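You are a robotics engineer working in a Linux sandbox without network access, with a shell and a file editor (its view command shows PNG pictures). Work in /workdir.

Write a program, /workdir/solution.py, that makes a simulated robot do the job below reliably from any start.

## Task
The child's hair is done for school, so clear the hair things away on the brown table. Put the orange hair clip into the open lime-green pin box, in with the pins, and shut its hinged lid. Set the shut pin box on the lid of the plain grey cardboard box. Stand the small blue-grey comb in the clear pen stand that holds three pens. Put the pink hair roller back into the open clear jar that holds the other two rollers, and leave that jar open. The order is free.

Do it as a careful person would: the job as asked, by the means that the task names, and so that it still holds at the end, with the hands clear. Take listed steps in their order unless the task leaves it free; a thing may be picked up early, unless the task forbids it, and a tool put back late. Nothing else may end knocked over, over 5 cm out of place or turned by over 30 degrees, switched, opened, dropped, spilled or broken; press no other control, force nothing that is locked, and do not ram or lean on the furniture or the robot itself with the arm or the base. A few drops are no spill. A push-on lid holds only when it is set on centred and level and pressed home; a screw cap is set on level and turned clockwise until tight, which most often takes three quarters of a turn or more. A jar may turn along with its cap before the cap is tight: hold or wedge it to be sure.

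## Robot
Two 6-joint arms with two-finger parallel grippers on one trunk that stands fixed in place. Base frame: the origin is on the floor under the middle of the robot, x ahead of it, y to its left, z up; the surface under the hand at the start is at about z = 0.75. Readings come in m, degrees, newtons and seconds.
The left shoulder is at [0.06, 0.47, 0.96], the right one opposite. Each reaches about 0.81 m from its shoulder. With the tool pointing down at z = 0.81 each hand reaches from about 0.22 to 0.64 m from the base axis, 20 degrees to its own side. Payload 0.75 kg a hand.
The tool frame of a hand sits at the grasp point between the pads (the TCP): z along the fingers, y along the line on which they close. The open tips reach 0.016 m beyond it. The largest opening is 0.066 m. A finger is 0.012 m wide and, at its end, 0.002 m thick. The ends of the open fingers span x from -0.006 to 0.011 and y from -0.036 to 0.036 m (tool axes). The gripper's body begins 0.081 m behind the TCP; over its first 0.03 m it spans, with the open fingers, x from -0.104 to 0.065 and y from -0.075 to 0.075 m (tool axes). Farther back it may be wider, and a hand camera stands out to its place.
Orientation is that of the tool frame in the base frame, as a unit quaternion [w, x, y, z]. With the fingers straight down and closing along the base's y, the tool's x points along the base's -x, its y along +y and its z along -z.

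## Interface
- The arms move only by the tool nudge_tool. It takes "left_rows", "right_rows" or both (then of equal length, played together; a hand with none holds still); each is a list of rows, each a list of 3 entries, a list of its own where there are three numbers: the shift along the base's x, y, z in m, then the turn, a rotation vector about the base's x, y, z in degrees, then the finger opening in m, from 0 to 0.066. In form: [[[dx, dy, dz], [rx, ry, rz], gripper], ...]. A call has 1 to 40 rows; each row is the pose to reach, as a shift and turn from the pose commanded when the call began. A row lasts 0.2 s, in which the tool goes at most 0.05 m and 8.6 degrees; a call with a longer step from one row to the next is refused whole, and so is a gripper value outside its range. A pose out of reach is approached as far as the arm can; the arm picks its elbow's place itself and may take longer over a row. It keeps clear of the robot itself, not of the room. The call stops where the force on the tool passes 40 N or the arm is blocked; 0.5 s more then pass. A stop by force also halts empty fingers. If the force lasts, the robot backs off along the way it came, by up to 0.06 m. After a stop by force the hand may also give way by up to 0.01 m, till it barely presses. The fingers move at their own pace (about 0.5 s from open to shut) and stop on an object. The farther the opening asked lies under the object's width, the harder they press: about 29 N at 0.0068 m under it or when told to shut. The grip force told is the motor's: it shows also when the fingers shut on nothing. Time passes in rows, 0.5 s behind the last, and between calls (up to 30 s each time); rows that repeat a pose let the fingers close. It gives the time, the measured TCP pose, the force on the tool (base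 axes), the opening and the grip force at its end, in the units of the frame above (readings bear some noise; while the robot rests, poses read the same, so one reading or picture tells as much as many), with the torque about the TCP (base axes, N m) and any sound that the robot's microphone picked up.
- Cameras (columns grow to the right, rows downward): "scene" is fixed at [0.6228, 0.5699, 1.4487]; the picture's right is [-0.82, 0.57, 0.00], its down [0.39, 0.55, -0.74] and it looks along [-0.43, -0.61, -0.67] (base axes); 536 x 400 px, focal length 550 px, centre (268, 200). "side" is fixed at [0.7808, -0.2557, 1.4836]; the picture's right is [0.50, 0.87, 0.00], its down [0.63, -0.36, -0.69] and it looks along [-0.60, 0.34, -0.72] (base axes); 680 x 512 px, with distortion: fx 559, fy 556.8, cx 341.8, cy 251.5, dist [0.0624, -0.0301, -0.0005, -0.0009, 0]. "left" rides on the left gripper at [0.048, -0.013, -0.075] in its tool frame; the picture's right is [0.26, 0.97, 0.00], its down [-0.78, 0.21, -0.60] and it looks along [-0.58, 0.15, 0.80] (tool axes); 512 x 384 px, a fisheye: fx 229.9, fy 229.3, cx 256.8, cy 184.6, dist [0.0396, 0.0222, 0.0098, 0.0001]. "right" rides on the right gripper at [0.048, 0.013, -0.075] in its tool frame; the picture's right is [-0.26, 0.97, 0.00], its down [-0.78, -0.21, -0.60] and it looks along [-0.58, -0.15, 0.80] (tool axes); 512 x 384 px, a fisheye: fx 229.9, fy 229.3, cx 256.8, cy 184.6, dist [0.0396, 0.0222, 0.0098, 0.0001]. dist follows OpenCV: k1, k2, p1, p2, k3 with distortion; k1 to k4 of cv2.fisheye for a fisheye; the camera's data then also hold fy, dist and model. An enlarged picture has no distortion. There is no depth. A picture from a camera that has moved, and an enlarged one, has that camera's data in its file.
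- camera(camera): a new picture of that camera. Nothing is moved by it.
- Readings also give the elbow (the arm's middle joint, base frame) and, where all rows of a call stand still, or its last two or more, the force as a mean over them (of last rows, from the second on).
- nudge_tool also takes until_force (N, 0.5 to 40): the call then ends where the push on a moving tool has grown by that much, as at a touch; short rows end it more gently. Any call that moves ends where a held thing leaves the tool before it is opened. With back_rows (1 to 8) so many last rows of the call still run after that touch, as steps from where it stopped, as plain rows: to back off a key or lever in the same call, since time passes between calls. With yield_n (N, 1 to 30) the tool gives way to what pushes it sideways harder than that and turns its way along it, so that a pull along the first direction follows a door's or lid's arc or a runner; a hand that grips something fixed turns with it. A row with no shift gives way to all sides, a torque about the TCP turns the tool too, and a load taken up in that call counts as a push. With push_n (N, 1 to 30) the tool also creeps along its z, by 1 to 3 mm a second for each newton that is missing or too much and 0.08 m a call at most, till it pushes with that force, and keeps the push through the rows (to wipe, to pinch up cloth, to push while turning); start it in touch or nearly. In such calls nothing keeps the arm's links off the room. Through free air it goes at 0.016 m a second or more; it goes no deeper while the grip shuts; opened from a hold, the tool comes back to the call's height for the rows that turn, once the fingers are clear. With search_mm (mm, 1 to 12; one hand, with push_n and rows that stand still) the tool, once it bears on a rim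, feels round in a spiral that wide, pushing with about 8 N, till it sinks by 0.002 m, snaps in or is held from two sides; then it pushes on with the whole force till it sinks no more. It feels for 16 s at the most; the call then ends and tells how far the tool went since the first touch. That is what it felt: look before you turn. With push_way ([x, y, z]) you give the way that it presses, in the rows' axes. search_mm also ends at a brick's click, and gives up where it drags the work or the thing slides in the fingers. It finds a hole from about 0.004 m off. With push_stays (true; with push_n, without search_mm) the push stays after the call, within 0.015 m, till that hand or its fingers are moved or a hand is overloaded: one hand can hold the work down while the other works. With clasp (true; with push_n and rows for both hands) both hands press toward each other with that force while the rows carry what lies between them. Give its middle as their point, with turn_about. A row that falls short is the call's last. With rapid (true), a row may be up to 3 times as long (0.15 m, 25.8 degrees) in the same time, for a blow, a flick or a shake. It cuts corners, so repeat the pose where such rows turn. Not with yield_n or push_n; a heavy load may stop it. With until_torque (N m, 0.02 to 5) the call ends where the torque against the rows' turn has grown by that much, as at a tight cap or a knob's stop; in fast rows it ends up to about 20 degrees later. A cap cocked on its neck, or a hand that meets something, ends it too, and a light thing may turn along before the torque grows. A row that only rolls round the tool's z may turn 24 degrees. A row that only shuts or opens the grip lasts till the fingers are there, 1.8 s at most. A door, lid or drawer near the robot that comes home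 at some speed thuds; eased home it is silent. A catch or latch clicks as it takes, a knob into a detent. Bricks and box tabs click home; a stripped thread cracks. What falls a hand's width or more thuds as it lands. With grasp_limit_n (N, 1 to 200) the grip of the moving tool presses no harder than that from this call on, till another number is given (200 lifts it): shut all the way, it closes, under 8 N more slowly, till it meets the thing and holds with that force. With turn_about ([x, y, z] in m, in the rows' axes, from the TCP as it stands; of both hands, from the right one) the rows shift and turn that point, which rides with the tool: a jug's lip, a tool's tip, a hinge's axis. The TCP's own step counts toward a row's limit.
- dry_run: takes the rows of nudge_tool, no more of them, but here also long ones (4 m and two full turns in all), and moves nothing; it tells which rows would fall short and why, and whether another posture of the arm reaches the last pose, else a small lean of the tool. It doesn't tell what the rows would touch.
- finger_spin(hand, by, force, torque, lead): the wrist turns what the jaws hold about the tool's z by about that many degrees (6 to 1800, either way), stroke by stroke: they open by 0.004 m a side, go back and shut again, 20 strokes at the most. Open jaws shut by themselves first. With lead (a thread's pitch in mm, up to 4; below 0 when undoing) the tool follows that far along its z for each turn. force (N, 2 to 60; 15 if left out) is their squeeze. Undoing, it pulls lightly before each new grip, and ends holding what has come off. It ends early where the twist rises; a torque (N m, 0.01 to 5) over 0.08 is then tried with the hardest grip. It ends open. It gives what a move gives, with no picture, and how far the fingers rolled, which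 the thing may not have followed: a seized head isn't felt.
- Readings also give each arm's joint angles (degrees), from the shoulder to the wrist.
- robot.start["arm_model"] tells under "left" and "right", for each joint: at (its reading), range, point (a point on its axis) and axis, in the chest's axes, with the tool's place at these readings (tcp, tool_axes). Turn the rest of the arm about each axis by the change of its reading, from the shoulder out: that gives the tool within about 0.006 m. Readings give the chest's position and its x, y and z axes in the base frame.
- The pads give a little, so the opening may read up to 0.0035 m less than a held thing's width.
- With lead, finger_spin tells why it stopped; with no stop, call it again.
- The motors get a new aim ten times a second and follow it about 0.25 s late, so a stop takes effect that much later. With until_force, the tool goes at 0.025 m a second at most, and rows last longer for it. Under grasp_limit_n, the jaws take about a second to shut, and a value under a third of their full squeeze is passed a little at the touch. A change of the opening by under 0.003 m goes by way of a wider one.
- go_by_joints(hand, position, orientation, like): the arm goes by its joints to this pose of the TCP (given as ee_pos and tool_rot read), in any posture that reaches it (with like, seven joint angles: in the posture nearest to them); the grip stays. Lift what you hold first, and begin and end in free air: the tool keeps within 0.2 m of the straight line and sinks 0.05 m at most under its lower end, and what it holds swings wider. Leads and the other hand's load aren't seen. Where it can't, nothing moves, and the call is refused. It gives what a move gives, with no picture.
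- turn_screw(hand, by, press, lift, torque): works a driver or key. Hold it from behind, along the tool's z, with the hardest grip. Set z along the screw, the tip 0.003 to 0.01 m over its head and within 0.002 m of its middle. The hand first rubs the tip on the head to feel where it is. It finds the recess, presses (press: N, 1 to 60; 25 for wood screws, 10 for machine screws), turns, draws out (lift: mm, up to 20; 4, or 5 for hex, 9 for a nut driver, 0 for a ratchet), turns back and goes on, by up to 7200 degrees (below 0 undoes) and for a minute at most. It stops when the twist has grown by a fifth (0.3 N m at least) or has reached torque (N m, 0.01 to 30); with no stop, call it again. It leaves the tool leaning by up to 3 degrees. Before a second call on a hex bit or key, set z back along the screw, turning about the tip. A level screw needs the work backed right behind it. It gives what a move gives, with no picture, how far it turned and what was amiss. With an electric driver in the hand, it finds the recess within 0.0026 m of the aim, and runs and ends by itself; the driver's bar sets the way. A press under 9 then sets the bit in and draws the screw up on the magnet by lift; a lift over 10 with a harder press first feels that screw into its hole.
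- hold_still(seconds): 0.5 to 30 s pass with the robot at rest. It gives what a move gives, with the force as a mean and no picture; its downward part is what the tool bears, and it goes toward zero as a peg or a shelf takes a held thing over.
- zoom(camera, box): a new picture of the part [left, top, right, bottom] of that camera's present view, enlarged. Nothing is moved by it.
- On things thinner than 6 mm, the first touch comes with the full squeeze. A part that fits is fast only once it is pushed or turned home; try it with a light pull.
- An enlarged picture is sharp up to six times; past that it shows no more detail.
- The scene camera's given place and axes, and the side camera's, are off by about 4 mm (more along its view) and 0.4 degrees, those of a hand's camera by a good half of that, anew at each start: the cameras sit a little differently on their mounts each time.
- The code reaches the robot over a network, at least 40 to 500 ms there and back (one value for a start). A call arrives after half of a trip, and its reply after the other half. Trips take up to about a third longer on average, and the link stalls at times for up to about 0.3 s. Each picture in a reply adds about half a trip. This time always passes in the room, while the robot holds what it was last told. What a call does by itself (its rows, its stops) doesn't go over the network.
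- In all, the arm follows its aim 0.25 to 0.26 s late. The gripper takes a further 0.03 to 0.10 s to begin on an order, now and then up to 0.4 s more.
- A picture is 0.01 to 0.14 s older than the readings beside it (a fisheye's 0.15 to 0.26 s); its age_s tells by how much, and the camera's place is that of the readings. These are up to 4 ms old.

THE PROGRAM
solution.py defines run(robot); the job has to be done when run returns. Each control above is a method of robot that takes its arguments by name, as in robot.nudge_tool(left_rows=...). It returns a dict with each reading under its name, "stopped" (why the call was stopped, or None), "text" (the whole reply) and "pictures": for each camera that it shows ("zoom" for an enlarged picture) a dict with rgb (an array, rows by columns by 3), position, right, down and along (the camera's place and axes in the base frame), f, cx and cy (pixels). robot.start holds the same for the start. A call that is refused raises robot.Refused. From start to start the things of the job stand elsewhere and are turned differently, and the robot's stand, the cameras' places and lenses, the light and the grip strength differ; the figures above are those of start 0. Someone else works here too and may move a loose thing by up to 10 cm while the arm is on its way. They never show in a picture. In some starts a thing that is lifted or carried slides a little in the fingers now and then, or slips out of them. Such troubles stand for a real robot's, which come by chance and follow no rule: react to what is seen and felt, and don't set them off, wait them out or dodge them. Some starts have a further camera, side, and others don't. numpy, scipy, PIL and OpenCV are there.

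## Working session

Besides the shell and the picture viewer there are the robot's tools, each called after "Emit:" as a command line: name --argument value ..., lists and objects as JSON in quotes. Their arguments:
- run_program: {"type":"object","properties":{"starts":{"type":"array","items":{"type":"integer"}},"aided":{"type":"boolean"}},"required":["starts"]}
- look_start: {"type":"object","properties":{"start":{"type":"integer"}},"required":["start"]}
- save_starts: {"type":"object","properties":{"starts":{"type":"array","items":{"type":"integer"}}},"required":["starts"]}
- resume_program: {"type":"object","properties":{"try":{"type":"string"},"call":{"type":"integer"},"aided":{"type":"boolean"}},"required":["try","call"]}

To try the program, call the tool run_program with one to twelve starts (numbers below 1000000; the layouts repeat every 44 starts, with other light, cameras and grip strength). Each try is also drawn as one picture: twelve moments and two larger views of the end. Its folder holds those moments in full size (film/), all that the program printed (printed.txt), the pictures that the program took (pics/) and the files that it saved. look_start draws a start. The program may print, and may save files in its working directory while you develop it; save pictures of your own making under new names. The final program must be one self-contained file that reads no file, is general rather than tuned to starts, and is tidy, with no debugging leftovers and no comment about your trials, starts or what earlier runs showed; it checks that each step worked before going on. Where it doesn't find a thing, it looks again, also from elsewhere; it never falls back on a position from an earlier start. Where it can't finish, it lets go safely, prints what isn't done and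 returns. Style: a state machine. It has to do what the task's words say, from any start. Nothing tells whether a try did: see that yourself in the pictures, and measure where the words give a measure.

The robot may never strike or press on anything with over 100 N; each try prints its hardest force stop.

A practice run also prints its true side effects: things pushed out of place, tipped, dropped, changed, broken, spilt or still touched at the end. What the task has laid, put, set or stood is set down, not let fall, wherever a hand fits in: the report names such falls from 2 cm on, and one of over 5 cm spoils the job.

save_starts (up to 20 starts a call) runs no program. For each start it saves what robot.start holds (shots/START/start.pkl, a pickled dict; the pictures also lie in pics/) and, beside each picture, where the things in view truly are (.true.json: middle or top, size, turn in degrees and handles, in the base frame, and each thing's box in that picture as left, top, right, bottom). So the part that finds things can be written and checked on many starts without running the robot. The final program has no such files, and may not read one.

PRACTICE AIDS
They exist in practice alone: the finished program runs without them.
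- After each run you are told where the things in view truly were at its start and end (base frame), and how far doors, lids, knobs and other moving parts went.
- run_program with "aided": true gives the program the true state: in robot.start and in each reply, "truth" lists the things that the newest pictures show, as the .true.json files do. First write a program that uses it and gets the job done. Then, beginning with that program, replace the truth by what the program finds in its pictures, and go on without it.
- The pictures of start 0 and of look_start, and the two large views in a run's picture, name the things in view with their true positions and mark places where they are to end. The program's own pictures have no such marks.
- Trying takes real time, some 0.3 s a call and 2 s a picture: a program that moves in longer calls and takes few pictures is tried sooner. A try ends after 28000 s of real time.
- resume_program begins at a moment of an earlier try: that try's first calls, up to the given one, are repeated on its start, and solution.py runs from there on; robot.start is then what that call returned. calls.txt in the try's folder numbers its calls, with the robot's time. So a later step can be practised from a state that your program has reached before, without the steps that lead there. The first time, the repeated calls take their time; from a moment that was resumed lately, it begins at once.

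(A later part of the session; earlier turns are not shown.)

Emit:
run_program --starts '[1038,257,258,259,260,261,262,263,264,265,266,267]' --aided true

```text
start 1038: the program ran to its end; ended at 464 s after 235 calls; force stops 0; side effects: none; picture: runs/078_start1038/film.png
truly, at the start (base frame, m): orange hair clip middle [0.539, -0.113, 0.751], turned 132.0 degrees; pin box middle [0.574, -0.046, 0.76], turned 78.0 degrees; pin box lid middle [0.535, -0.038, 0.799], turned to 101.1 degrees (shut 0.0, open 115.0); gift box lid middle [0.636, 0.128, 0.811], turned -45.0 degrees; fine comb middle [0.319, 0.036, 0.751], turned -45.0 degrees; pen stand middle [0.417, 0.177, 0.788], turned -45.0 degrees; hair roller middle [0.515, 0.0, 0.78], turned -5.0 degrees; roller jar middle [0.495, 0.071, 0.794], turned -45.0 degrees; pen middle [0.408, 0.176, 0.812], turned -42.0 degrees; pen middle [0.431, 0.153, 0.811], turned -46.0 degrees; pen middle [0.416, 0.193, 0.808], turned -44.0 degrees; hair roller middle [0.48, 0.075, 0.784], turned -99.0 degrees; hair roller middle [0.506, 0.082, 0.784], turned -99.0 degrees; charging plug middle [0.48, 0.261, 0.753], turned -174.0 degrees; orange hair clip jaw middle [0.537, -0.111, 0.758], turned to -0.0 degrees (shut 0.0, open 26.0); hair pin middle [0.561, -0.043, 0.755], turned 83.0 degrees
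truly, at the end (base frame, m): orange hair clip middle [0.649, 0.116, 0.82], turned 25.0 degrees; pin box middle [0.639, 0.126, 0.823], turned -45.0 degrees; pin box lid middle [0.638, 0.125, 0.837], turned to -0.0 degrees (shut 0.0, open 115.0); gift box lid middle [0.637, 0.127, 0.811], turned -45.0 degrees; fine comb middle [0.409, 0.163, 0.801], turned -44.0 degrees; pen stand middle [0.417, 0.177, 0.788], turned -45.0 degrees; hair roller middle [0.495, 0.057, 0.784], turned -11.0 degrees; roller jar middle [0.493, 0.071, 0.794], turned -46.0 degrees; folded notice middle [0.339, 0.401, 0.765], its own corners [[0.305, 0.317, 0.75], [0.331, 0.32, 0.807], [0.314, 0.479, 0.807], [0.288, 0.476, 0.75]], 53% lying open; phone middle [0.455, 0.388, 0.754], turned -174.0 degrees; pen middle [0.416, 0.193, 0.808], turned -44.0 degrees; pen middle [0.409, 0.177, 0.813], turned -40.0 degrees; charging plug middle [0.48, 0.261, 0.753], turned -174.0 degrees; pen middle [0.431, 0.153, 0.811], turned -46.0 degrees
truly, parts that move: pin box lid turns from 0 (shut) to 115 (open) degrees: 101.1 at the start, -0 to 101.1 on the way, -0 at the end; orange hair clip jaw turns from 0 (shut) to 26 (open) degrees: -0 at the start, -0 to -0 on the way, -0 at the end; right wardrobe door turns from 0 (shut) to 88 (open) degrees: 0 at the start, 0 to 0 on the way, 0 at the end

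start 257: the program ran to its end; ended at 456 s after 231 calls; force stops 0; side effects: none; picture: runs/078_start257/film.png
truly, at the start (base frame, m): orange hair clip middle [0.595, -0.244, 0.751], turned 124.0 degrees; pin box middle [0.536, -0.12, 0.76], turned -153.0 degrees; pin box lid middle [0.553, -0.155, 0.799], turned to 101.1 degrees (shut 0.0, open 115.0); gift box lid middle [0.601, 0.163, 0.811], turned -45.0 degrees; fine comb middle [0.284, 0.071, 0.751], turned -45.0 degrees; pen stand middle [0.382, 0.212, 0.788], turned -45.0 degrees; hair roller middle [0.378, -0.073, 0.78], turned 20.0 degrees; roller jar middle [0.46, 0.106, 0.794], turned -45.0 degrees; pen middle [0.396, 0.188, 0.811], turned -46.0 degrees; pen middle [0.373, 0.211, 0.812], turned -42.0 degrees; pen middle [0.381, 0.228, 0.808], turned -44.0 degrees; hair roller middle [0.445, 0.11, 0.784], turned -100.0 degrees; hair roller middle [0.471, 0.117, 0.784], turned -100.0 degrees; hair pin middle [0.529, -0.107, 0.755], turned -158.0 degrees; charging plug middle [0.445, 0.296, 0.753], turned -174.0 degrees; orange hair clip jaw middle [0.593, -0.242, 0.758], turned to -0.0 degrees (shut 0.0, open 26.0)
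truly, at the end (base frame, m): orange hair clip middle [0.604, 0.16, 0.82], turned 150.0 degrees; pin box middle [0.603, 0.162, 0.823], turned -164.0 degrees; pin box lid middle [0.603, 0.162, 0.837], turned to -0.0 degrees (shut 0.0, open 115.0); gift box lid middle [0.601, 0.163, 0.811], turned -45.0 degrees; fine comb middle [0.375, 0.198, 0.801], turned -44.0 degrees; pen stand middle [0.382, 0.212, 0.788], turned -45.0 degrees; hair roller middle [0.464, 0.09, 0.784], turned 35.0 degrees; roller jar middle [0.459, 0.106, 0.794], turned -45.0 degrees; folded notice middle [0.304, 0.436, 0.765], its own corners [[0.27, 0.352, 0.75], [0.295, 0.355, 0.807], [0.279, 0.514, 0.807], [0.253, 0.511, 0.75]], 53% lying open; phone middle [0.419, 0.423, 0.754], turned -174.0 degrees; pen middle [0.381, 0.228, 0.808], turned -44.0 degrees; pen middle [0.373, 0.212, 0.813], turned -41.0 degrees; charging plug middle [0.445, 0.296, 0.753], turned -174.0 degrees; pen middle [0.396, 0.188, 0.811], turned -45.0 degrees; radio tuning knob middle [0.662, 0.443, 0.777], turned to 0.0 degrees (shut 0.0, open 270.0)
truly, parts that move: pin box lid turns from 0 (shut) to 115 (open) degrees: 101.1 at the start, 0 to 101.1 on the way, -0 at the end; orange hair clip jaw turns from 0 (shut) to 26 (open) degrees: -0 at the start, -0 to -0 on the way, -0 at the end; radio tuning knob turns from 0 (shut) to 270 (open) degrees: 0 at the start, 0 to 0 on the way, 0 at the end; right arm of the glasses turns from 0 (shut) to 78 (open) degrees: -0 at the start, -0 to -0 on the way, -0 at the end; left arm of the glasses turns from 0 (shut) to 78 (open) degrees: -0 at the start, -0 to -0 on the way, -0 at the end

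start 258: the program ran to its end; ended at 543 s after 237 calls; force stops 0; side effects: none; picture: runs/078_start258/film.png
truly, at the start (base frame, m): orange hair clip middle [0.521, -0.022, 0.751], turned 138.0 degrees; pin box middle [0.515, -0.131, 0.76], turned 111.0 degrees; pin box lid middle [0.478, -0.145, 0.799], turned to 101.1 degrees (shut 0.0, open 115.0); gift box lid middle [0.601, 0.163, 0.811], turned -45.0 degrees; fine comb middle [0.284, 0.071, 0.751], turned -45.0 degrees; pen stand middle [0.382, 0.212, 0.788], turned -45.0 degrees; hair roller middle [0.375, 0.0, 0.78], turned 121.0 degrees; roller jar middle [0.46, 0.106, 0.794], turned -45.0 degrees; pen middle [0.373, 0.211, 0.812], turned -42.0 degrees; pen middle [0.396, 0.188, 0.811], turned -46.0 degrees; pen middle [0.381, 0.228, 0.808], turned -44.0 degrees; hair pin middle [0.503, -0.136, 0.755], turned 116.0 degrees; hair roller middle [0.445, 0.11, 0.784], turned -100.0 degrees; hair pin middle [0.516, -0.131, 0.755], turned 111.0 degrees; hair pin middle [0.529, -0.126, 0.755], turned 106.0 degrees; hair roller middle [0.471, 0.117, 0.784], turned -100.0 degrees
truly, at the end (base frame, m): orange hair clip middle [0.604, 0.163, 0.82], turned -103.0 degrees; pin box middle [0.604, 0.162, 0.823], turned -149.0 degrees; pin box lid middle [0.604, 0.163, 0.837], turned to -0.0 degrees (shut 0.0, open 115.0); gift box lid middle [0.601, 0.163, 0.811], turned -45.0 degrees; fine comb middle [0.376, 0.197, 0.804], turned -45.0 degrees; pen stand middle [0.382, 0.212, 0.788], turned -45.0 degrees; hair roller middle [0.462, 0.092, 0.784], turned 136.0 degrees; roller jar middle [0.459, 0.106, 0.794], turned -44.0 degrees; folded notice middle [0.304, 0.436, 0.765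], its own corners [[0.27, 0.352, 0.75], [0.295, 0.355, 0.807], [0.279, 0.514, 0.807], [0.253, 0.511, 0.75]], 53% lying open; phone middle [0.419, 0.423, 0.754], turned -174.0 degrees; pen middle [0.381, 0.228, 0.808], turned -44.0 degrees; pen middle [0.373, 0.212, 0.813], turned -41.0 degrees; charging plug middle [0.445, 0.296, 0.753], turned -174.0 degrees; pen middle [0.396, 0.189, 0.812], turned -49.0 degrees; radio tuning knob middle [0.662, 0.443, 0.777], turned to 0.0 degrees (shut 0.0, open 270.0)
truly, parts that move: pin box lid turns from 0 (shut) to 115 (open) degrees: 101.1 at the start, 0 to 101.1 on the way, -0 at the end; orange hair clip jaw turns from 0 (shut) to 26 (open) degrees: -0 at the start, -0 to -0 on the way, -0 at the end; radio tuning knob turns from 0 (shut) to 270 (open) degrees: 0 at the start, 0 to 0 on the way, 0 at the end

start 259: the program ran to its end; ended at 524 s after 281 calls; force stops 0; side effects: none; picture: runs/078_start259/film.png
truly, at the start (base frame, m): orange hair clip middle [0.485, -0.165, 0.751], turned -173.0 degrees; pin box middle [0.549, -0.066, 0.76], turned 28.0 degrees; pin box lid middle [0.53, -0.031, 0.799], turned to 101.1 degrees (shut 0.0, open 115.0); gift box lid middle [0.601, 0.092, 0.811], turned -45.0 degrees; fine comb middle [0.284, 0.001, 0.751], turned -45.0 degrees; pen stand middle [0.382, 0.141, 0.788], turned -45.0 degrees; hair roller middle [0.517, -0.144, 0.78], turned 124.0 degrees; roller jar middle [0.46, 0.035, 0.794], turned -45.0 degrees; pen middle [0.373, 0.141, 0.812], turned -42.0 degrees; pen middle [0.381, 0.157, 0.808], turned -44.0 degrees; pen middle [0.396, 0.118, 0.811], turned -46.0 degrees; hair roller middle [0.445, 0.04, 0.784], turned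 -100.0 degrees; hair roller middle [0.471, 0.046, 0.784], turned -100.0 degrees; charging plug middle [0.445, 0.225, 0.753], turned -174.0 degrees; orange hair clip jaw middle [0.482, -0.166, 0.758], turned to -0.0 degrees (shut 0.0, open 26.0); folded notice middle [0.304, 0.366, 0.765], its own corners [[0.27, 0.282, 0.75], [0.295, 0.284, 0.807], [0.279, 0.443, 0.807], [0.253, 0.441, 0.75]], 53% lying open
truly, at the end (base frame, m): orange hair clip middle [0.604, 0.085, 0.82], turned 40.0 degrees; pin box middle [0.605, 0.088, 0.823], turned -1.0 degrees; pin box lid middle [0.605, 0.087, 0.837], turned to -0.0 degrees (shut 0.0, open 115.0); gift box lid middle [0.601, 0.092, 0.811], turned -45.0 degrees; fine comb middle [0.375, 0.126, 0.801], turned -43.0 degrees; pen stand middle [0.382, 0.141, 0.788], turned -45.0 degrees; hair roller middle [0.463, 0.02, 0.784], turned 135.0 degrees; roller jar middle [0.459, 0.034, 0.794], turned -45.0 degrees; folded notice middle [0.304, 0.366, 0.765], its own corners [[0.27, 0.282, 0.75], [0.295, 0.284, 0.807], [0.279, 0.443, 0.807], [0.253, 0.441, 0.75]], 53% lying open; phone middle [0.419, 0.352, 0.754], turned -174.0 degrees; pen middle [0.381, 0.157, 0.808], turned -44.0 degrees; charging plug middle [0.445, 0.225, 0.753], turned -174.0 degrees; pen middle [0.373, 0.141, 0.813], turned -40.0 degrees; pen middle [0.396, 0.118, 0.812], turned -46.0 degrees; right wardrobe door middle [-0.001, 0.811, 1.019], turned to 0.0 degrees (shut 0.0, open 88.0)
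truly, parts that move: pin box lid turns from 0 (shut) to 115 (open) degrees: 101.1 at the start, 0 to 101.1 on the way, -0 at the end; orange hair clip jaw turns from 0 (shut) to 26 (open) degrees: -0 at the start, -0 to -0 on the way, -0 at the end; right wardrobe door turns from 0 (shut) to 88 (open) degrees: 0 at the start, 0 to 0 on the way, 0 at the end; card wallet flap turns from 0 (shut) to 170 (open) degrees: -0 at the start, -0 to -0 on the way, -0 at the end

start 260: the program ran to its end; ended at 390 s after 190 calls; force stops 0; side effects: none; picture: runs/078_start260/film.png
truly, at the start (base frame, m): orange hair clip middle [0.233, -0.163, 0.751], turned 56.0 degrees; pin box middle [0.409, -0.003, 0.76], turned -138.0 degrees; pin box lid middle [0.436, -0.033, 0.799], turned to 101.1 degrees (shut 0.0, open 115.0); gift box lid middle [0.54, 0.04, 0.811], turned -90.0 degrees; fine comb middle [0.251, 0.2, 0.751], turned -90.0 degrees; pen stand middle [0.42, 0.23, 0.788], turned -90.0 degrees; hair roller middle [0.211, -0.023, 0.78], turned -59.0 degrees; roller jar middle [0.4, 0.1, 0.794], turned -90.0 degrees; orange hair clip jaw middle [0.234, -0.161, 0.758], turned to -0.0 degrees (shut 0.0, open 26.0); hair pin middle [0.418, -0.013, 0.755], turned -133.0 degrees; hair pin middle [0.409, -0.003, 0.755], turned -138.0 degrees; hair pin middle [0.4, 0.008, 0.755], turned -143.0 degrees; hair roller middle [0.415, 0.1, 0.784], turned -145.0 degrees; hair roller middle [0.392, 0.114, 0.784], turned -145.0 degrees; pen middle [0.413, 0.203, 0.811], turned -91.0 degrees; pen middle [0.413, 0.236, 0.812], turned -87.0 degrees
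truly, at the end (base frame, m): orange hair clip middle [0.541, 0.044, 0.82], turned -178.0 degrees; pin box middle [0.541, 0.043, 0.823], turned -149.0 degrees; pin box lid middle [0.541, 0.043, 0.837], turned to -0.0 degrees (shut 0.0, open 115.0); gift box lid middle [0.54, 0.04, 0.811], turned -90.0 degrees; fine comb middle [0.405, 0.224, 0.803], turned -89.0 degrees; pen stand middle [0.42, 0.23, 0.788], turned -90.0 degrees; hair roller middle [0.395, 0.087, 0.784], turned -18.0 degrees; roller jar middle [0.4, 0.1, 0.794], turned -90.0 degrees; pen middle [0.414, 0.236, 0.813], turned -85.0 degrees; pen middle [0.43, 0.242, 0.808], turned -89.0 degrees; folded notice middle [0.523, 0.444, 0.765], its own corners [[0.44, 0.408, 0.75], [0.46, 0.392, 0.807], [0.561, 0.516, 0.807], [0.541, 0.533, 0.75]], 53% lying open; pen middle [0.414, 0.203, 0.812], turned -91.0 degrees; hair piece middle [0.51, -0.325, 0.753], its own corners [[0.491, -0.185, 0.753], [0.471, -0.425, 0.753], [0.543, -0.465, 0.753], [0.529, -0.185, 0.753]], 100% lying open; hairbrush middle [0.598, -0.358, 0.77], turned -90.0 degrees; charging plug middle [0.524, 0.245, 0.753], turned 141.0 degrees; phone middle [0.596, 0.353, 0.754], turned 141.0 degrees
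truly, parts that move: pin box lid turns from 0 (shut) to 115 (open) degrees: 101.1 at the start, 0 to 101.1 on the way, -0 at the end; orange hair clip jaw turns from 0 (shut) to 26 (open) degrees: -0 at the start, -0 to -0 on the way, -0 at the end; section clip jaw turns from 0 (shut) to 26 (open) degrees: -0 at the start, -0 to -0 on the way, -0 at the end

start 261: the program ran to its end; ended at 423 s after 228 calls; force stops 0; side effects: none; picture: runs/078_start261/film.png
truly, at the start (base frame, m): orange hair clip middle [0.556, -0.218, 0.751], turned -1.0 degrees; pin box middle [0.453, -0.087, 0.76], turned -116.0 degrees; pin box lid middle [0.489, -0.104, 0.799], turned to 101.1 degrees (shut 0.0, open 115.0); gift box lid middle [0.566, 0.127, 0.811], turned -45.0 degrees; fine comb middle [0.248, 0.036, 0.751], turned -45.0 degrees; pen stand middle [0.346, 0.177, 0.788], turned -45.0 degrees; hair roller middle [0.354, -0.048, 0.78], turned -49.0 degrees; roller jar middle [0.424, 0.071, 0.794], turned -45.0 degrees; pen middle [0.337, 0.176, 0.812], turned -42.0 degrees; pen middle [0.36, 0.153, 0.811], turned -46.0 degrees; pen middle [0.345, 0.192, 0.808], turned -44.0 degrees; hair roller middle [0.409, 0.075, 0.784], turned -100.0 degrees; hair roller middle [0.435, 0.081, 0.784], turned -100.0 degrees; hair pin middle [0.44, -0.08, 0.755], turned -121.0 degrees; hair pin middle [0.452, -0.086, 0.755], turned -116.0 degrees; charging plug middle [0.409, 0.261, 0.753], turned -174.0 degrees
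truly, at the end (base frame, m): orange hair clip middle [0.569, 0.127, 0.82], turned 149.0 degrees; pin box middle [0.569, 0.126, 0.823], turned 15.0 degrees; pin box lid middle [0.569, 0.126, 0.837], turned to -0.0 degrees (shut 0.0, open 115.0); gift box lid middle [0.566, 0.127, 0.811], turned -45.0 degrees; fine comb middle [0.339, 0.162, 0.801], turned -44.0 degrees; pen stand middle [0.346, 0.177, 0.788], turned -45.0 degrees; hair roller middle [0.425, 0.057, 0.784], turned -30.0 degrees; roller jar middle [0.424, 0.07, 0.794], turned -45.0 degrees; folded notice middle [0.269, 0.401, 0.765], its own corners [[0.234, 0.317, 0.75], [0.26, 0.32, 0.807], [0.244, 0.479, 0.807], [0.218, 0.476, 0.75]], 53% lying open; phone middle [0.384, 0.388, 0.754], turned -174.0 degrees; pen middle [0.345, 0.192, 0.808], turned -44.0 degrees; charging plug middle [0.409, 0.261, 0.753], turned -174.0 degrees; pen middle [0.338, 0.177, 0.813], turned -41.0 degrees; pen middle [0.361, 0.153, 0.812], turned -47.0 degrees; radio tuning knob middle [0.627, 0.407, 0.777], turned to 0.0 degrees (shut 0.0, open 270.0); trinket box lid middle [0.692, 0.5, 0.904], turned to -0.0 degrees (shut 0.0, open 105.0)
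truly, parts that move: pin box lid turns from 0 (shut) to 115 (open) degrees: 101.1 at the start, 0 to 101.1 on the way, -0 at the end; radio tuning knob turns from 0 (shut) to 270 (open) degrees: 0 at the start, 0 to 0 on the way, 0 at the end; trinket box lid turns from 0 (shut) to 105 (open) degrees: -0 at the start, -0 to -0 on the way, -0 at the end; orange hair clip jaw turns from 0 (shut) to 26 (open) degrees: -0 at the start, -0 to -0 on the way, -0 at the end; card wallet flap turns from 0 (shut) to 170 (open) degrees: -0 at the start, -0 to -0 on the way, -0 at the end; right arm of the glasses turns from 0 (shut) to 78 (open) degrees: -0 at the start, -0 to -0 on the way, -0 at the end

start 262: the program ran to its end; ended at 386 s after 199 calls; force stops 0; side effects: none; picture: runs/078_start262/film.png
truly, at the start (base frame, m): orange hair clip middle [0.258, -0.165, 0.751], turned 51.0 degrees; pin box middle [0.425, -0.041, 0.76], turned 172.0 degrees; pin box lid middle [0.42, -0.081, 0.799], turned to 101.1 degrees (shut 0.0, open 115.0); gift box lid middle [0.54, 0.04, 0.811], turned -90.0 degrees; fine comb middle [0.251, 0.2, 0.751], turned -90.0 degrees; pen stand middle [0.42, 0.23, 0.788], turned -90.0 degrees; hair roller middle [0.227, -0.06, 0.78], turned -101.0 degrees; roller jar middle [0.4, 0.1, 0.794], turned -90.0 degrees; orange hair clip jaw middle [0.26, -0.163, 0.758], turned to -0.0 degrees (shut 0.0, open 26.0); hair pin middle [0.425, -0.041, 0.755], turned 172.0 degrees; hair pin middle [0.428, -0.027, 0.755], turned 167.0 degrees; pen middle [0.413, 0.203, 0.811], turned -91.0 degrees; hair roller middle [0.392, 0.114, 0.784], turned -145.0 degrees; pen middle [0.413, 0.236, 0.812], turned -87.0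 degrees; hair roller middle [0.415, 0.1, 0.784], turned -145.0 degrees; pen middle [0.43, 0.242, 0.808], turned -89.0 degrees
truly, at the end (base frame, m): orange hair clip middle [0.546, 0.041, 0.82], turned 161.0 degrees; pin box middle [0.542, 0.037, 0.823], turned -165.0 degrees; pin box lid middle [0.542, 0.037, 0.837], turned to -0.0 degrees (shut 0.0, open 115.0); gift box lid middle [0.54, 0.04, 0.811], turned -90.0 degrees; fine comb middle [0.405, 0.221, 0.805], turned -89.0 degrees; pen stand middle [0.42, 0.23, 0.788], turned -90.0 degrees; hair roller middle [0.393, 0.09, 0.784], turned -86.0 degrees; roller jar middle [0.401, 0.1, 0.794], turned -90.0 degrees; pen middle [0.414, 0.236, 0.813], turned -86.0 degrees; pen middle [0.43, 0.242, 0.808], turned -89.0 degrees; folded notice middle [0.523, 0.444, 0.765], its own corners [[0.44, 0.408, 0.75], [0.46, 0.392, 0.807], [0.561, 0.516, 0.807], [0.541, 0.533, 0.75]], 53% lying open; pen middle [0.414, 0.203, 0.812], turned -91.0 degrees; hair piece middle [0.51, -0.325, 0.753], its own corners [[0.491, -0.185, 0.753], [0.471, -0.425, 0.753], [0.543, -0.465, 0.753], [0.529, -0.185, 0.753]], 100% lying open; hairbrush middle [0.598, -0.358, 0.77], turned -90.0 degrees; charging plug middle [0.524, 0.245, 0.753], turned 141.0 degrees; phone middle [0.596, 0.353, 0.754], turned 141.0 degrees
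truly, parts that move: pin box lid turns from 0 (shut) to 115 (open) degrees: 101.1 at the start, 0 to 101.1 on the way, -0 at the end; orange hair clip jaw turns from 0 (shut) to 26 (open) degrees: -0 at the start, -0 to -0 on the way, -0 at the end; section clip jaw turns from 0 (shut) to 26 (open) degrees: -0 at the start, -0 to -0 on the way, -0 at the end

start 263: the program ran to its end; ended at 548 s after 235 calls; force stops 0; side effects: none; picture: runs/078_start263/film.png
truly, at the start (base frame, m): orange hair clip middle [0.539, -0.093, 0.751], turned -124.0 degrees; pin box middle [0.652, -0.12, 0.76], turned 33.0 degrees; pin box lid middle [0.63, -0.087, 0.799], turned to 101.1 degrees (shut 0.0, open 115.0); gift box lid middle [0.601, 0.092, 0.811], turned -45.0 degrees; fine comb middle [0.284, 0.001, 0.751], turned -45.0 degrees; pen stand middle [0.382, 0.141, 0.788], turned -45.0 degrees; hair roller middle [0.481, -0.064, 0.78], turned -140.0 degrees; roller jar middle [0.46, 0.035, 0.794], turned -45.0 degrees; pen middle [0.373, 0.141, 0.812], turned -42.0 degrees; pen middle [0.396, 0.118, 0.811], turned -46.0 degrees; pen middle [0.381, 0.157, 0.808], turned -44.0 degrees; hair roller middle [0.445, 0.04, 0.784], turned -100.0 degrees; hair roller middle [0.471, 0.046, 0.784], turned -100.0 degrees; charging plug middle [0.445, 0.225, 0.753], turned -174.0 degrees; orange hair clip jaw middle [0.537, -0.096, 0.758], turned to -0.0 degrees (shut 0.0, open 26.0); folded notice middle [0.304, 0.366, 0.765], its own corners [[0.27, 0.282, 0.75], [0.295, 0.284, 0.807], [0.279, 0.443, 0.807], [0.253, 0.441, 0.75]], 53% lying open
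truly, at the end (base frame, m): orange hair clip middle [0.603, 0.095, 0.82], turned 178.0 degrees; pin box middle [0.605, 0.091, 0.823], turned -1.0 degrees; pin box lid middle [0.605, 0.091, 0.837], turned to -0.0 degrees (shut 0.0, open 115.0); gift box lid middle [0.601, 0.092, 0.811], turned -45.0 degrees; fine comb middle [0.375, 0.126, 0.801], turned -45.0 degrees; pen stand middle [0.382, 0.141, 0.788], turned -45.0 degrees; hair roller middle [0.465, 0.02, 0.784], turned -170.0 degrees; roller jar middle [0.46, 0.035, 0.794], turned -45.0 degrees; folded notice middle [0.304, 0.366, 0.765], its own corners [[0.27, 0.282, 0.75], [0.295, 0.284, 0.807], [0.279, 0.443, 0.807], [0.253, 0.441, 0.75]], 53% lying open; phone middle [0.419, 0.352, 0.754], turned -174.0 degrees; pen middle [0.381, 0.157, 0.808], turned -44.0 degrees; charging plug middle [0.445, 0.225, 0.753], turned -174.0 degrees; pen middle [0.373, 0.141, 0.813], turned -40.0 degrees; pen middle [0.396, 0.118, 0.812], turned -47.0 degrees; right wardrobe door middle [-0.001, 0.811, 1.019], turned to 0.0 degrees (shut 0.0, open 88.0)
truly, parts that move: pin box lid turns from 0 (shut) to 115 (open) degrees: 101.1 at the start, 0 to 101.5 on the way, -0 at the end; orange hair clip jaw turns from 0 (shut) to 26 (open) degrees: -0 at the start, -0 to -0 on the way, -0 at the end; right wardrobe door turns from 0 (shut) to 88 (open) degrees: 0 at the start, 0 to 0 on the way, 0 at the end; card wallet flap turns from 0 (shut) to 170 (open) degrees: -0 at the start, -0 to -0 on the way, -0 at the end

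start 264: the program ran to its end; ended at 400 s after 203 calls; force stops 0; side effects: none; picture: runs/078_start264/film.png
truly, at the start (base frame, m): orange hair clip middle [0.334, -0.096, 0.751], turned -64.0 degrees; pin box middle [0.397, -0.107, 0.76], turned 137.0 degrees; pin box lid middle [0.37, -0.136, 0.799], turned to 101.1 degrees (shut 0.0, open 115.0); gift box lid middle [0.54, 0.04, 0.811], turned -90.0 degrees; fine comb middle [0.251, 0.2, 0.751], turned -90.0 degrees; pen stand middle [0.42, 0.23, 0.788], turned -90.0 degrees; hair roller middle [0.213, -0.072, 0.78], turned 87.0 degrees; roller jar middle [0.4, 0.1, 0.794], turned -90.0 degrees; pen middle [0.413, 0.203, 0.811], turned -91.0 degrees; hair roller middle [0.392, 0.113, 0.784], turned -145.0 degrees; pen middle [0.413, 0.236, 0.812], turned -87.0 degrees; hair roller middle [0.416, 0.1, 0.784], turned -145.0 degrees; pen middle [0.43, 0.242, 0.808], turned -89.0 degrees; hair pin middle [0.388, -0.117, 0.755], turned 142.0 degrees; hair pin middle [0.397, -0.107, 0.755], turned 137.0 degrees; orange hair clip jaw middle [0.335, -0.098, 0.758], turned to -0.0 degrees (shut 0.0, open 26.0)
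truly, at the end (base frame, m): orange hair clip middle [0.542, 0.039, 0.82], turned -45.0 degrees; pin box middle [0.542, 0.036, 0.823], turned -179.0 degrees; pin box lid middle [0.542, 0.037, 0.837], turned to -0.0 degrees (shut 0.0, open 115.0); gift box lid middle [0.54, 0.04, 0.811], turned -90.0 degrees; fine comb middle [0.403, 0.224, 0.801], turned -90.0 degrees; pen stand middle [0.418, 0.23, 0.788], turned -91.0 degrees; hair roller middle [0.392, 0.087, 0.784], turned 117.0 degrees; roller jar middle [0.4, 0.099, 0.794], turned -94.0 degrees; pen middle [0.412, 0.236, 0.813], turned -87.0 degrees; pen middle [0.429, 0.241, 0.808], turned -91.0 degrees; folded notice middle [0.524, 0.443, 0.765], its own corners [[0.44, 0.408, 0.75], [0.46, 0.392, 0.807], [0.561, 0.516, 0.807], [0.541, 0.533, 0.75]], 53% lying open; pen middle [0.411, 0.203, 0.812], turned -92.0 degrees; hair piece middle [0.51, -0.325, 0.753], its own corners [[0.491, -0.185, 0.753], [0.471, -0.425, 0.753], [0.543, -0.465, 0.753], [0.529, -0.185, 0.753]], 100% lying open; hairbrush middle [0.598, -0.358, 0.77], turned -90.0 degrees; charging plug middle [0.524, 0.245, 0.753], turned 141.0 degrees; phone middle [0.596, 0.352, 0.754], turned 141.0 degrees
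truly, parts that move: pin box lid turns from 0 (shut) to 115 (open) degrees: 101.1 at the start, 0 to 101.2 on the way, -0 at the end; orange hair clip jaw turns from 0 (shut) to 26 (open) degrees: -0 at the start, -0 to -0 on the way, -0 at the end; section clip jaw turns from 0 (shut) to 26 (open) degrees: -0 at the start, -0 to -0 on the way, -0 at the end

start 265: the program ran to its end; ended at 558 s after 273 calls; force stops 0; side effects: none; picture: runs/078_start265/film.png
truly, at the start (base frame, m): orange hair clip middle [0.506, -0.211, 0.751], turned 165.0 degrees; pin box middle [0.636, -0.174, 0.76], turned 109.0 degrees; pin box lid middle [0.599, -0.187, 0.799], turned to 101.1 degrees (shut 0.0, open 115.0); gift box lid middle [0.601, 0.092, 0.811], turned -45.0 degrees; fine comb middle [0.284, 0.001, 0.751], turned -45.0 degrees; pen stand middle [0.382, 0.142, 0.788], turned -45.0 degrees; hair roller middle [0.557, -0.128, 0.78], turned 38.0 degrees; roller jar middle [0.46, 0.036, 0.794], turned -45.0 degrees; pen middle [0.396, 0.118, 0.811], turned -46.0 degrees; pen middle [0.373, 0.141, 0.812], turned -42.0 degrees; pen middle [0.381, 0.157, 0.808], turned -44.0 degrees; hair roller middle [0.445, 0.04, 0.784], turned -99.0 degrees; hair roller middle [0.471, 0.046, 0.784], turned -99.0 degrees; orange hair clip jaw middle [0.503, -0.211, 0.758], turned to -0.0 degrees (shut 0.0, open 26.0); charging plug middle [0.444, 0.225, 0.753], turned -174.0 degrees; gift box middle [0.601, 0.092, 0.779], turned -45.0 degrees
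truly, at the end (base frame, m): orange hair clip middle [0.606, 0.089, 0.82], turned -133.0 degrees; pin box middle [0.604, 0.089, 0.823], turned 179.0 degrees; pin box lid middle [0.604, 0.089, 0.837], turned to -0.0 degrees (shut 0.0, open 115.0); gift box lid middle [0.601, 0.092, 0.811], turned -45.0 degrees; fine comb middle [0.376, 0.126, 0.801], turned -44.0 degrees; pen stand middle [0.382, 0.141, 0.788], turned -45.0 degrees; hair roller middle [0.465, 0.024, 0.784], turned 38.0 degrees; roller jar middle [0.46, 0.036, 0.794], turned -45.0 degrees; folded notice middle [0.304, 0.366, 0.765], its own corners [[0.27, 0.282, 0.75], [0.295, 0.284, 0.807], [0.279, 0.443, 0.807], [0.253, 0.441, 0.75]], 53% lying open; phone middle [0.419, 0.352, 0.754], turned -174.0 degrees; pen middle [0.381, 0.157, 0.808], turned -44.0 degrees; charging plug middle [0.444, 0.225, 0.753], turned -174.0 degrees; pen middle [0.373, 0.141, 0.813], turned -42.0 degrees; pen middle [0.395, 0.117, 0.811], turned -46.0 degrees; right wardrobe door middle [-0.001, 0.811, 1.019], turned to 0.0 degrees (shut 0.0, open 88.0)
truly, parts that move: pin box lid turns from 0 (shut) to 115 (open) degrees: 101.1 at the start, 0 to 104.4 on the way, -0 at the end; orange hair clip jaw turns from 0 (shut) to 26 (open) degrees: -0 at the start, -0 to -0 on the way, -0 at the end; right wardrobe door turns from 0 (shut) to 88 (open) degrees: 0 at the start, 0 to 0 on the way, 0 at the end; card wallet flap turns from 0 (shut) to 170 (open) degrees: -0 at the start, -0 to -0 on the way, -0 at the end; radio tuning knob turns from 0 (shut) to 270 (open) degrees: 0 at the start, 0 to 0 on the way, 0 at the end

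start 266: the program ran to its end; ended at 395 s after 190 calls; force stops 0; side effects: none; picture: runs/078_start266/film.png
truly, at the start (base frame, m): orange hair clip middle [0.469, -0.21, 0.751], turned 107.0 degrees; pin box middle [0.447, -0.046, 0.76], turned 98.0 degrees; pin box lid middle [0.407, -0.051, 0.799], turned to 101.1 degrees (shut 0.0, open 115.0); gift box lid middle [0.59, 0.09, 0.811], turned -90.0 degrees; fine comb middle [0.301, 0.25, 0.751], turned -90.0 degrees; pen stand middle [0.47, 0.28, 0.788], turned -90.0 degrees; hair roller middle [0.37, -0.007, 0.78], turned 98.0 degrees; roller jar middle [0.45, 0.15, 0.794], turned -90.0 degrees; pen middle [0.463, 0.253, 0.811], turned -91.0 degrees; hair roller middle [0.443, 0.163, 0.784], turned -145.0 degrees; pen middle [0.463, 0.286, 0.812], turned -87.0 degrees; hair roller middle [0.466, 0.15, 0.784], turned -145.0 degrees; pen middle [0.48, 0.292, 0.808], turned -89.0 degrees; hair pin middle [0.433, -0.048, 0.755], turned 103.0 degrees; hair pin middle [0.447, -0.046, 0.755], turned 98.0 degrees; hair pin middle [0.461, -0.044, 0.755], turned 93.0 degrees
truly, at the end (base frame, m): orange hair clip middle [0.592, 0.092, 0.82], turned 154.0 degrees; pin box middle [0.591, 0.089, 0.823], turned 121.0 degrees; pin box lid middle [0.591, 0.09, 0.837], turned to -0.0 degrees (shut 0.0, open 115.0); gift box lid middle [0.59, 0.089, 0.811], turned -90.0 degrees; fine comb middle [0.456, 0.27, 0.808], turned 90.0 degrees; pen stand middle [0.47, 0.28, 0.788], turned -90.0 degrees; hair roller middle [0.442, 0.139, 0.784], turned 53.0 degrees; roller jar middle [0.45, 0.151, 0.794], turned -89.0 degrees; pen middle [0.463, 0.286, 0.813], turned -86.0 degrees; pen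 middle [0.48, 0.292, 0.808], turned -89.0 degrees; pen middle [0.463, 0.253, 0.812], turned -91.0 degrees; folded notice middle [0.574, 0.493, 0.765], its own corners [[0.49, 0.458, 0.75], [0.51, 0.442, 0.807], [0.611, 0.566, 0.807], [0.591, 0.583, 0.75]], 53% lying open; hair roller middle [0.442, 0.164, 0.784], turned -144.0 degrees; hair piece middle [0.56, -0.275, 0.753], its own corners [[0.541, -0.135, 0.753], [0.521, -0.375, 0.753], [0.593, -0.415, 0.753], [0.579, -0.135, 0.753]], 100% lying open; charging plug middle [0.574, 0.295, 0.753], turned 141.0 degrees; hair roller middle [0.465, 0.151, 0.784], turned -143.0 degrees
truly, parts that move: pin box lid turns from 0 (shut) to 115 (open) degrees: 101.1 at the start, 0 to 101.1 on the way, -0 at the end; orange hair clip jaw turns from 0 (shut) to 26 (open) degrees: -0 at the start, -0 to -0 on the way, -0 at the end; section clip jaw turns from 0 (shut) to 26 (open) degrees: -0 at the start, -0 to -0 on the way, -0 at the end

start 267: the program ran to its end; ended at 531 s after 236 calls; force stops 0; side effects: none; picture: runs/078_start267/film.png
truly, at the start (base frame, m): orange hair clip middle [0.509, -0.167, 0.751], turned 116.0 degrees; pin box middle [0.627, -0.067, 0.76], turned -125.0 degrees; pin box lid middle [0.659, -0.09, 0.799], turned to 101.1 degrees (shut 0.0, open 115.0); gift box lid middle [0.601, 0.163, 0.811], turned -45.0 degrees; fine comb middle [0.284, 0.071, 0.751], turned -45.0 degrees; pen stand middle [0.382, 0.212, 0.788], turned -45.0 degrees; hair roller middle [0.423, -0.096, 0.78], turned 45.0 degrees; roller jar middle [0.46, 0.106, 0.794], turned -45.0 degrees; pen middle [0.373, 0.211, 0.812], turned -42.0 degrees; pen middle [0.396, 0.188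, 0.811], turned -46.0 degrees; pen middle [0.381, 0.228, 0.808], turned -44.0 degrees; hair roller middle [0.445, 0.11, 0.784], turned -100.0 degrees; hair roller middle [0.471, 0.117, 0.784], turned -100.0 degrees; orange hair clip jaw middle [0.508, -0.164, 0.758], turned to -0.0 degrees (shut 0.0, open 26.0); charging plug middle [0.445, 0.296, 0.753], turned -174.0 degrees
truly, at the end (base frame, m): orange hair clip middle [0.604, 0.159, 0.82], turned 165.0 degrees; pin box middle [0.606, 0.162, 0.823], turned -165.0 degrees; pin box lid middle [0.606, 0.162, 0.837], turned to -0.0 degrees (shut 0.0, open 115.0); gift box lid middle [0.602, 0.163, 0.811], turned -45.0 degrees; fine comb middle [0.377, 0.196, 0.806], turned -45.0 degrees; pen stand middle [0.382, 0.212, 0.788], turned -45.0 degrees; hair roller middle [0.463, 0.091, 0.784], turned 30.0 degrees; roller jar middle [0.459, 0.106, 0.794], turned -44.0 degrees; folded notice middle [0.304, 0.436, 0.765], its own corners [[0.27, 0.352, 0.75], [0.295, 0.355, 0.807], [0.279, 0.514, 0.807], [0.253, 0.511, 0.75]], 53% lying open; phone middle [0.419, 0.423, 0.754], turned -174.0 degrees; pen middle [0.381, 0.228, 0.808], turned -44.0 degrees; pen middle [0.373, 0.212, 0.813], turned -41.0 degrees; charging plug middle [0.445, 0.296, 0.753], turned -174.0 degrees; pen middle [0.396, 0.189, 0.812], turned -46.0 degrees
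truly, parts that move: pin box lid turns from 0 (shut) to 115 (open) degrees: 101.1 at the start, -0 to 101.5 on the way, -0 at the end; orange hair clip jaw turns from 0 (shut) to 26 (open) degrees: -0 at the start, -0 to -0 on the way, -0 at the end; radio tuning knob turns from 0 (shut) to 270 (open) degrees: 0 at the start, 0 to 0 on the way, 0 at the end
```

```bash
cd /workdir/dev; python3 rep.py 078 2>&1 | cut -c1-220 | head -120
```

```text
##### 078_start1038
  roller>jar l7.4
      SLID jam #52-56 rose 5.4 short 0.0
  comb>stand l3.1 | clip>pin r8.3 | pin box>lid r0.9
      follow pin box #154 [ 6.3 -0.2] 0.9° q0.45 lid -0.4
  pin box> r11.0 | pin box>grey l5.6
      real 581 s, cpu 58 s, calls 236 looks 11F 31F 40 43F 79F 167 206 208F
##### 078_start257
  roller>jar l5.3
      SLID jam #54-58 rose 6.2 short 0.1
  comb>stand l3.1 | clip>pin r3.4 | pin box>lid r0.5 | pin box> r8.9
      lowered #180 err [ 1. 2.9 -0.3] 0.5°
  pin box>grey l4.8
      real 567 s, cpu 54 s, calls 232 looks 11F 81
##### 078_start258
  roller>jar l5.2 | comb>stand l2.9 | clip> r10.1
      >> #106-107 orange hair clip [-59. 7. 0.] yaw 138.0 128.0 tilt 0
      >> #107-108 orange hair clip [-8. 1. 0.] yaw 128.0 128.0 tilt 0
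      follow clip #108 [-67.3 8. ] -11.0° q0.66
  clip>pin r4.7 | pin box>lid r0.4 | pin box> r8.5 | pin box>grey l4.8
      real 631 s, cpu 66 s, calls 238 looks 11F 70 79F 176
##### 078_start259
  roller> r8.6 | roller>jar l5.1
      SLID jam #91-101 rose 19.5 short 0.5
  comb>stand l2.9 | clip>pin r4.3 | pin box>lid r6.4 | pin box> r10.1 | pin box>grey l5.2
      lowered #249 err [-1.6 3.5 -5.1] 0.5°
      lowered #270 err [ 4.2 -3.1 0.9] 1.7°
      real 642 s, cpu 65 s, calls 282 looks 123F 252 254
##### 078_start260
  roller>jar l5.6 | comb>stand l3.4
      hold #79 SLID 28.3 q 0.22 0.48 0.45 [-1.6 -0.1 3.1] 5.0°
  clip>pin r4.3
      hold #121 SLID 11.6 q 0.39 0.48 0.59 [-1.2 0.3 -4.2] 23.0°
  pin box>lid r0.5
      follow pin box #154 [-3.4 3.3] -0.5° q0.50 lid 0.3
  pin box>grey r6.2
      real 510 s, cpu 57 s, calls 191 looks 67 74F 162 169 171
##### 078_start261
  roller>jar l5.2 | comb>stand l3.4 | clip>pin r2.8 | pin box>lid r1.0 | pin box> r8.9 | pin box>grey l4.9
      SLID no low route
      real 554 s, cpu 55 s, calls 229 looks 68 75 77
##### 078_start262
  roller>jar l5.6
      SLID jam #52-56 rose 7.3 short -0.4
  comb>stand l3.3 | clip>pin r3.2 | pin box>lid r0.4 | pin box>grey l4.5
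      hold #171 SLID 57.7 q 0.09 0.30 0.44 [-1.9 0.2 -1.7] -22.6°
      SLID no low route
      real 511 s, cpu 53 s, calls 200 looks 71 78F 80
##### 078_start263
  roller>jar l8.4 | comb>stand l2.8 | clip>pin r5.0
      lowered #124 err [-2.6 0.6 -4.8] 0.6°
  pin box>lid r1.3 | pin box> r11.4 | pin box>grey l5.1
      real 665 s, cpu 66 s, calls 236 looks 11F 77F 174F 208 210
##### 078_start264
  roller>jar l5.5 | comb>stand l3.5
      hold #80 SLID 27.9 q 0.35 0.52 0.36 [-1.4 0.1 4.9] 2.0°
  clip>pin r2.7
      SLID no low route
      hold #121 SLID 11.1 q 0.46 0.60 0.64 [-0.5 -0.3 2.4] -4.6°
      confirm pin box False [ 2.2 -5.5] q0.45
      follow pin box #123 [ 3. -5.1] 6.9° q0.40 lid 102.0
  pin box>lid r0.5
      follow pin box #157 [3. 3.6] -0.3° q0.50 lid 1.1
  pin box>grey l4.5
      real 525 s, cpu 58 s, calls 204 looks 68 75F
##### 078_start265
  roller> r8.7 | roller>jar l5.3 | comb>stand l3.1 | pin box> r11.0 | clip>pin r2.5
      hold #192 SLID 11.6 q 0.43 0.59 0.62 [ 2. -0. -4.3] 4.5°
  pin box>lid r0.8
      follow pin box #226 [2.6 3.4] -0.3° q0.50 lid 0.7
  pin box>grey l5.0
      lowered #240 err [-0.3 4. -4.4] 1.0°
      SLID no low route
      lowered #262 err [ 3. -2.2 0.4] 1.4°
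      real 678 s, cpu 77 s, calls 274 looks 
##### 078_start266
  roller>jar l5.8 | comb>stand l3.3 | clip>pin r3.1
      >> #114-115 orange hair clip [6. 3. 0.] yaw 107.0 111.0 tilt 1
  pin box>lid r0.4 | pin box>grey l5.5
      real 515 s, cpu 52 s, calls 191 looks 
##### 078_start267
  roller>jar l6.9 | comb>stand l2.9 | pin box> r11.3 | clip>pin r4.3 | pin box>lid r0.4
      follow pin box #192 [1.5 5.4] -0.5° q0.46 lid -0.9
  pin box>grey l4.7
      lowered #226 err [ 2.8 -0.4 0.4] 0.8°
      real 621 s, cpu 66 s, calls 237 looks 6F 12F 120F 159
```

```bash
cd /workdir; wc -l src/*.py; diff -r src src_078 && echo same; cat dev/build.py
```

```text
   136 src/10_base.py
   267 src/20_view.py
   330 src/30_arm.py
   186 src/40_things.py
   176 src/50_sight.py
   393 src/60_plan.py
   236 src/70_scene.py
   561 src/80_job.py
  2285 total
same
import glob,sys
# usage: build.py [extra dev files...]   -> /workdir/solution.py ; with no extras gives the clean program
parts=[open(f).read() for f in sorted(glob.glob('/workdir/src/[0-9]*.py'))]
core=''.join(parts).rstrip()+'\n'
open('/workdir/dev/core.py','w').write(core)
extra=''.join('\n\n'+open('/workdir/dev/'+f).read() for f in sys.argv[1:])
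open('/workdir/solution.py','w').write(core+extra)
```

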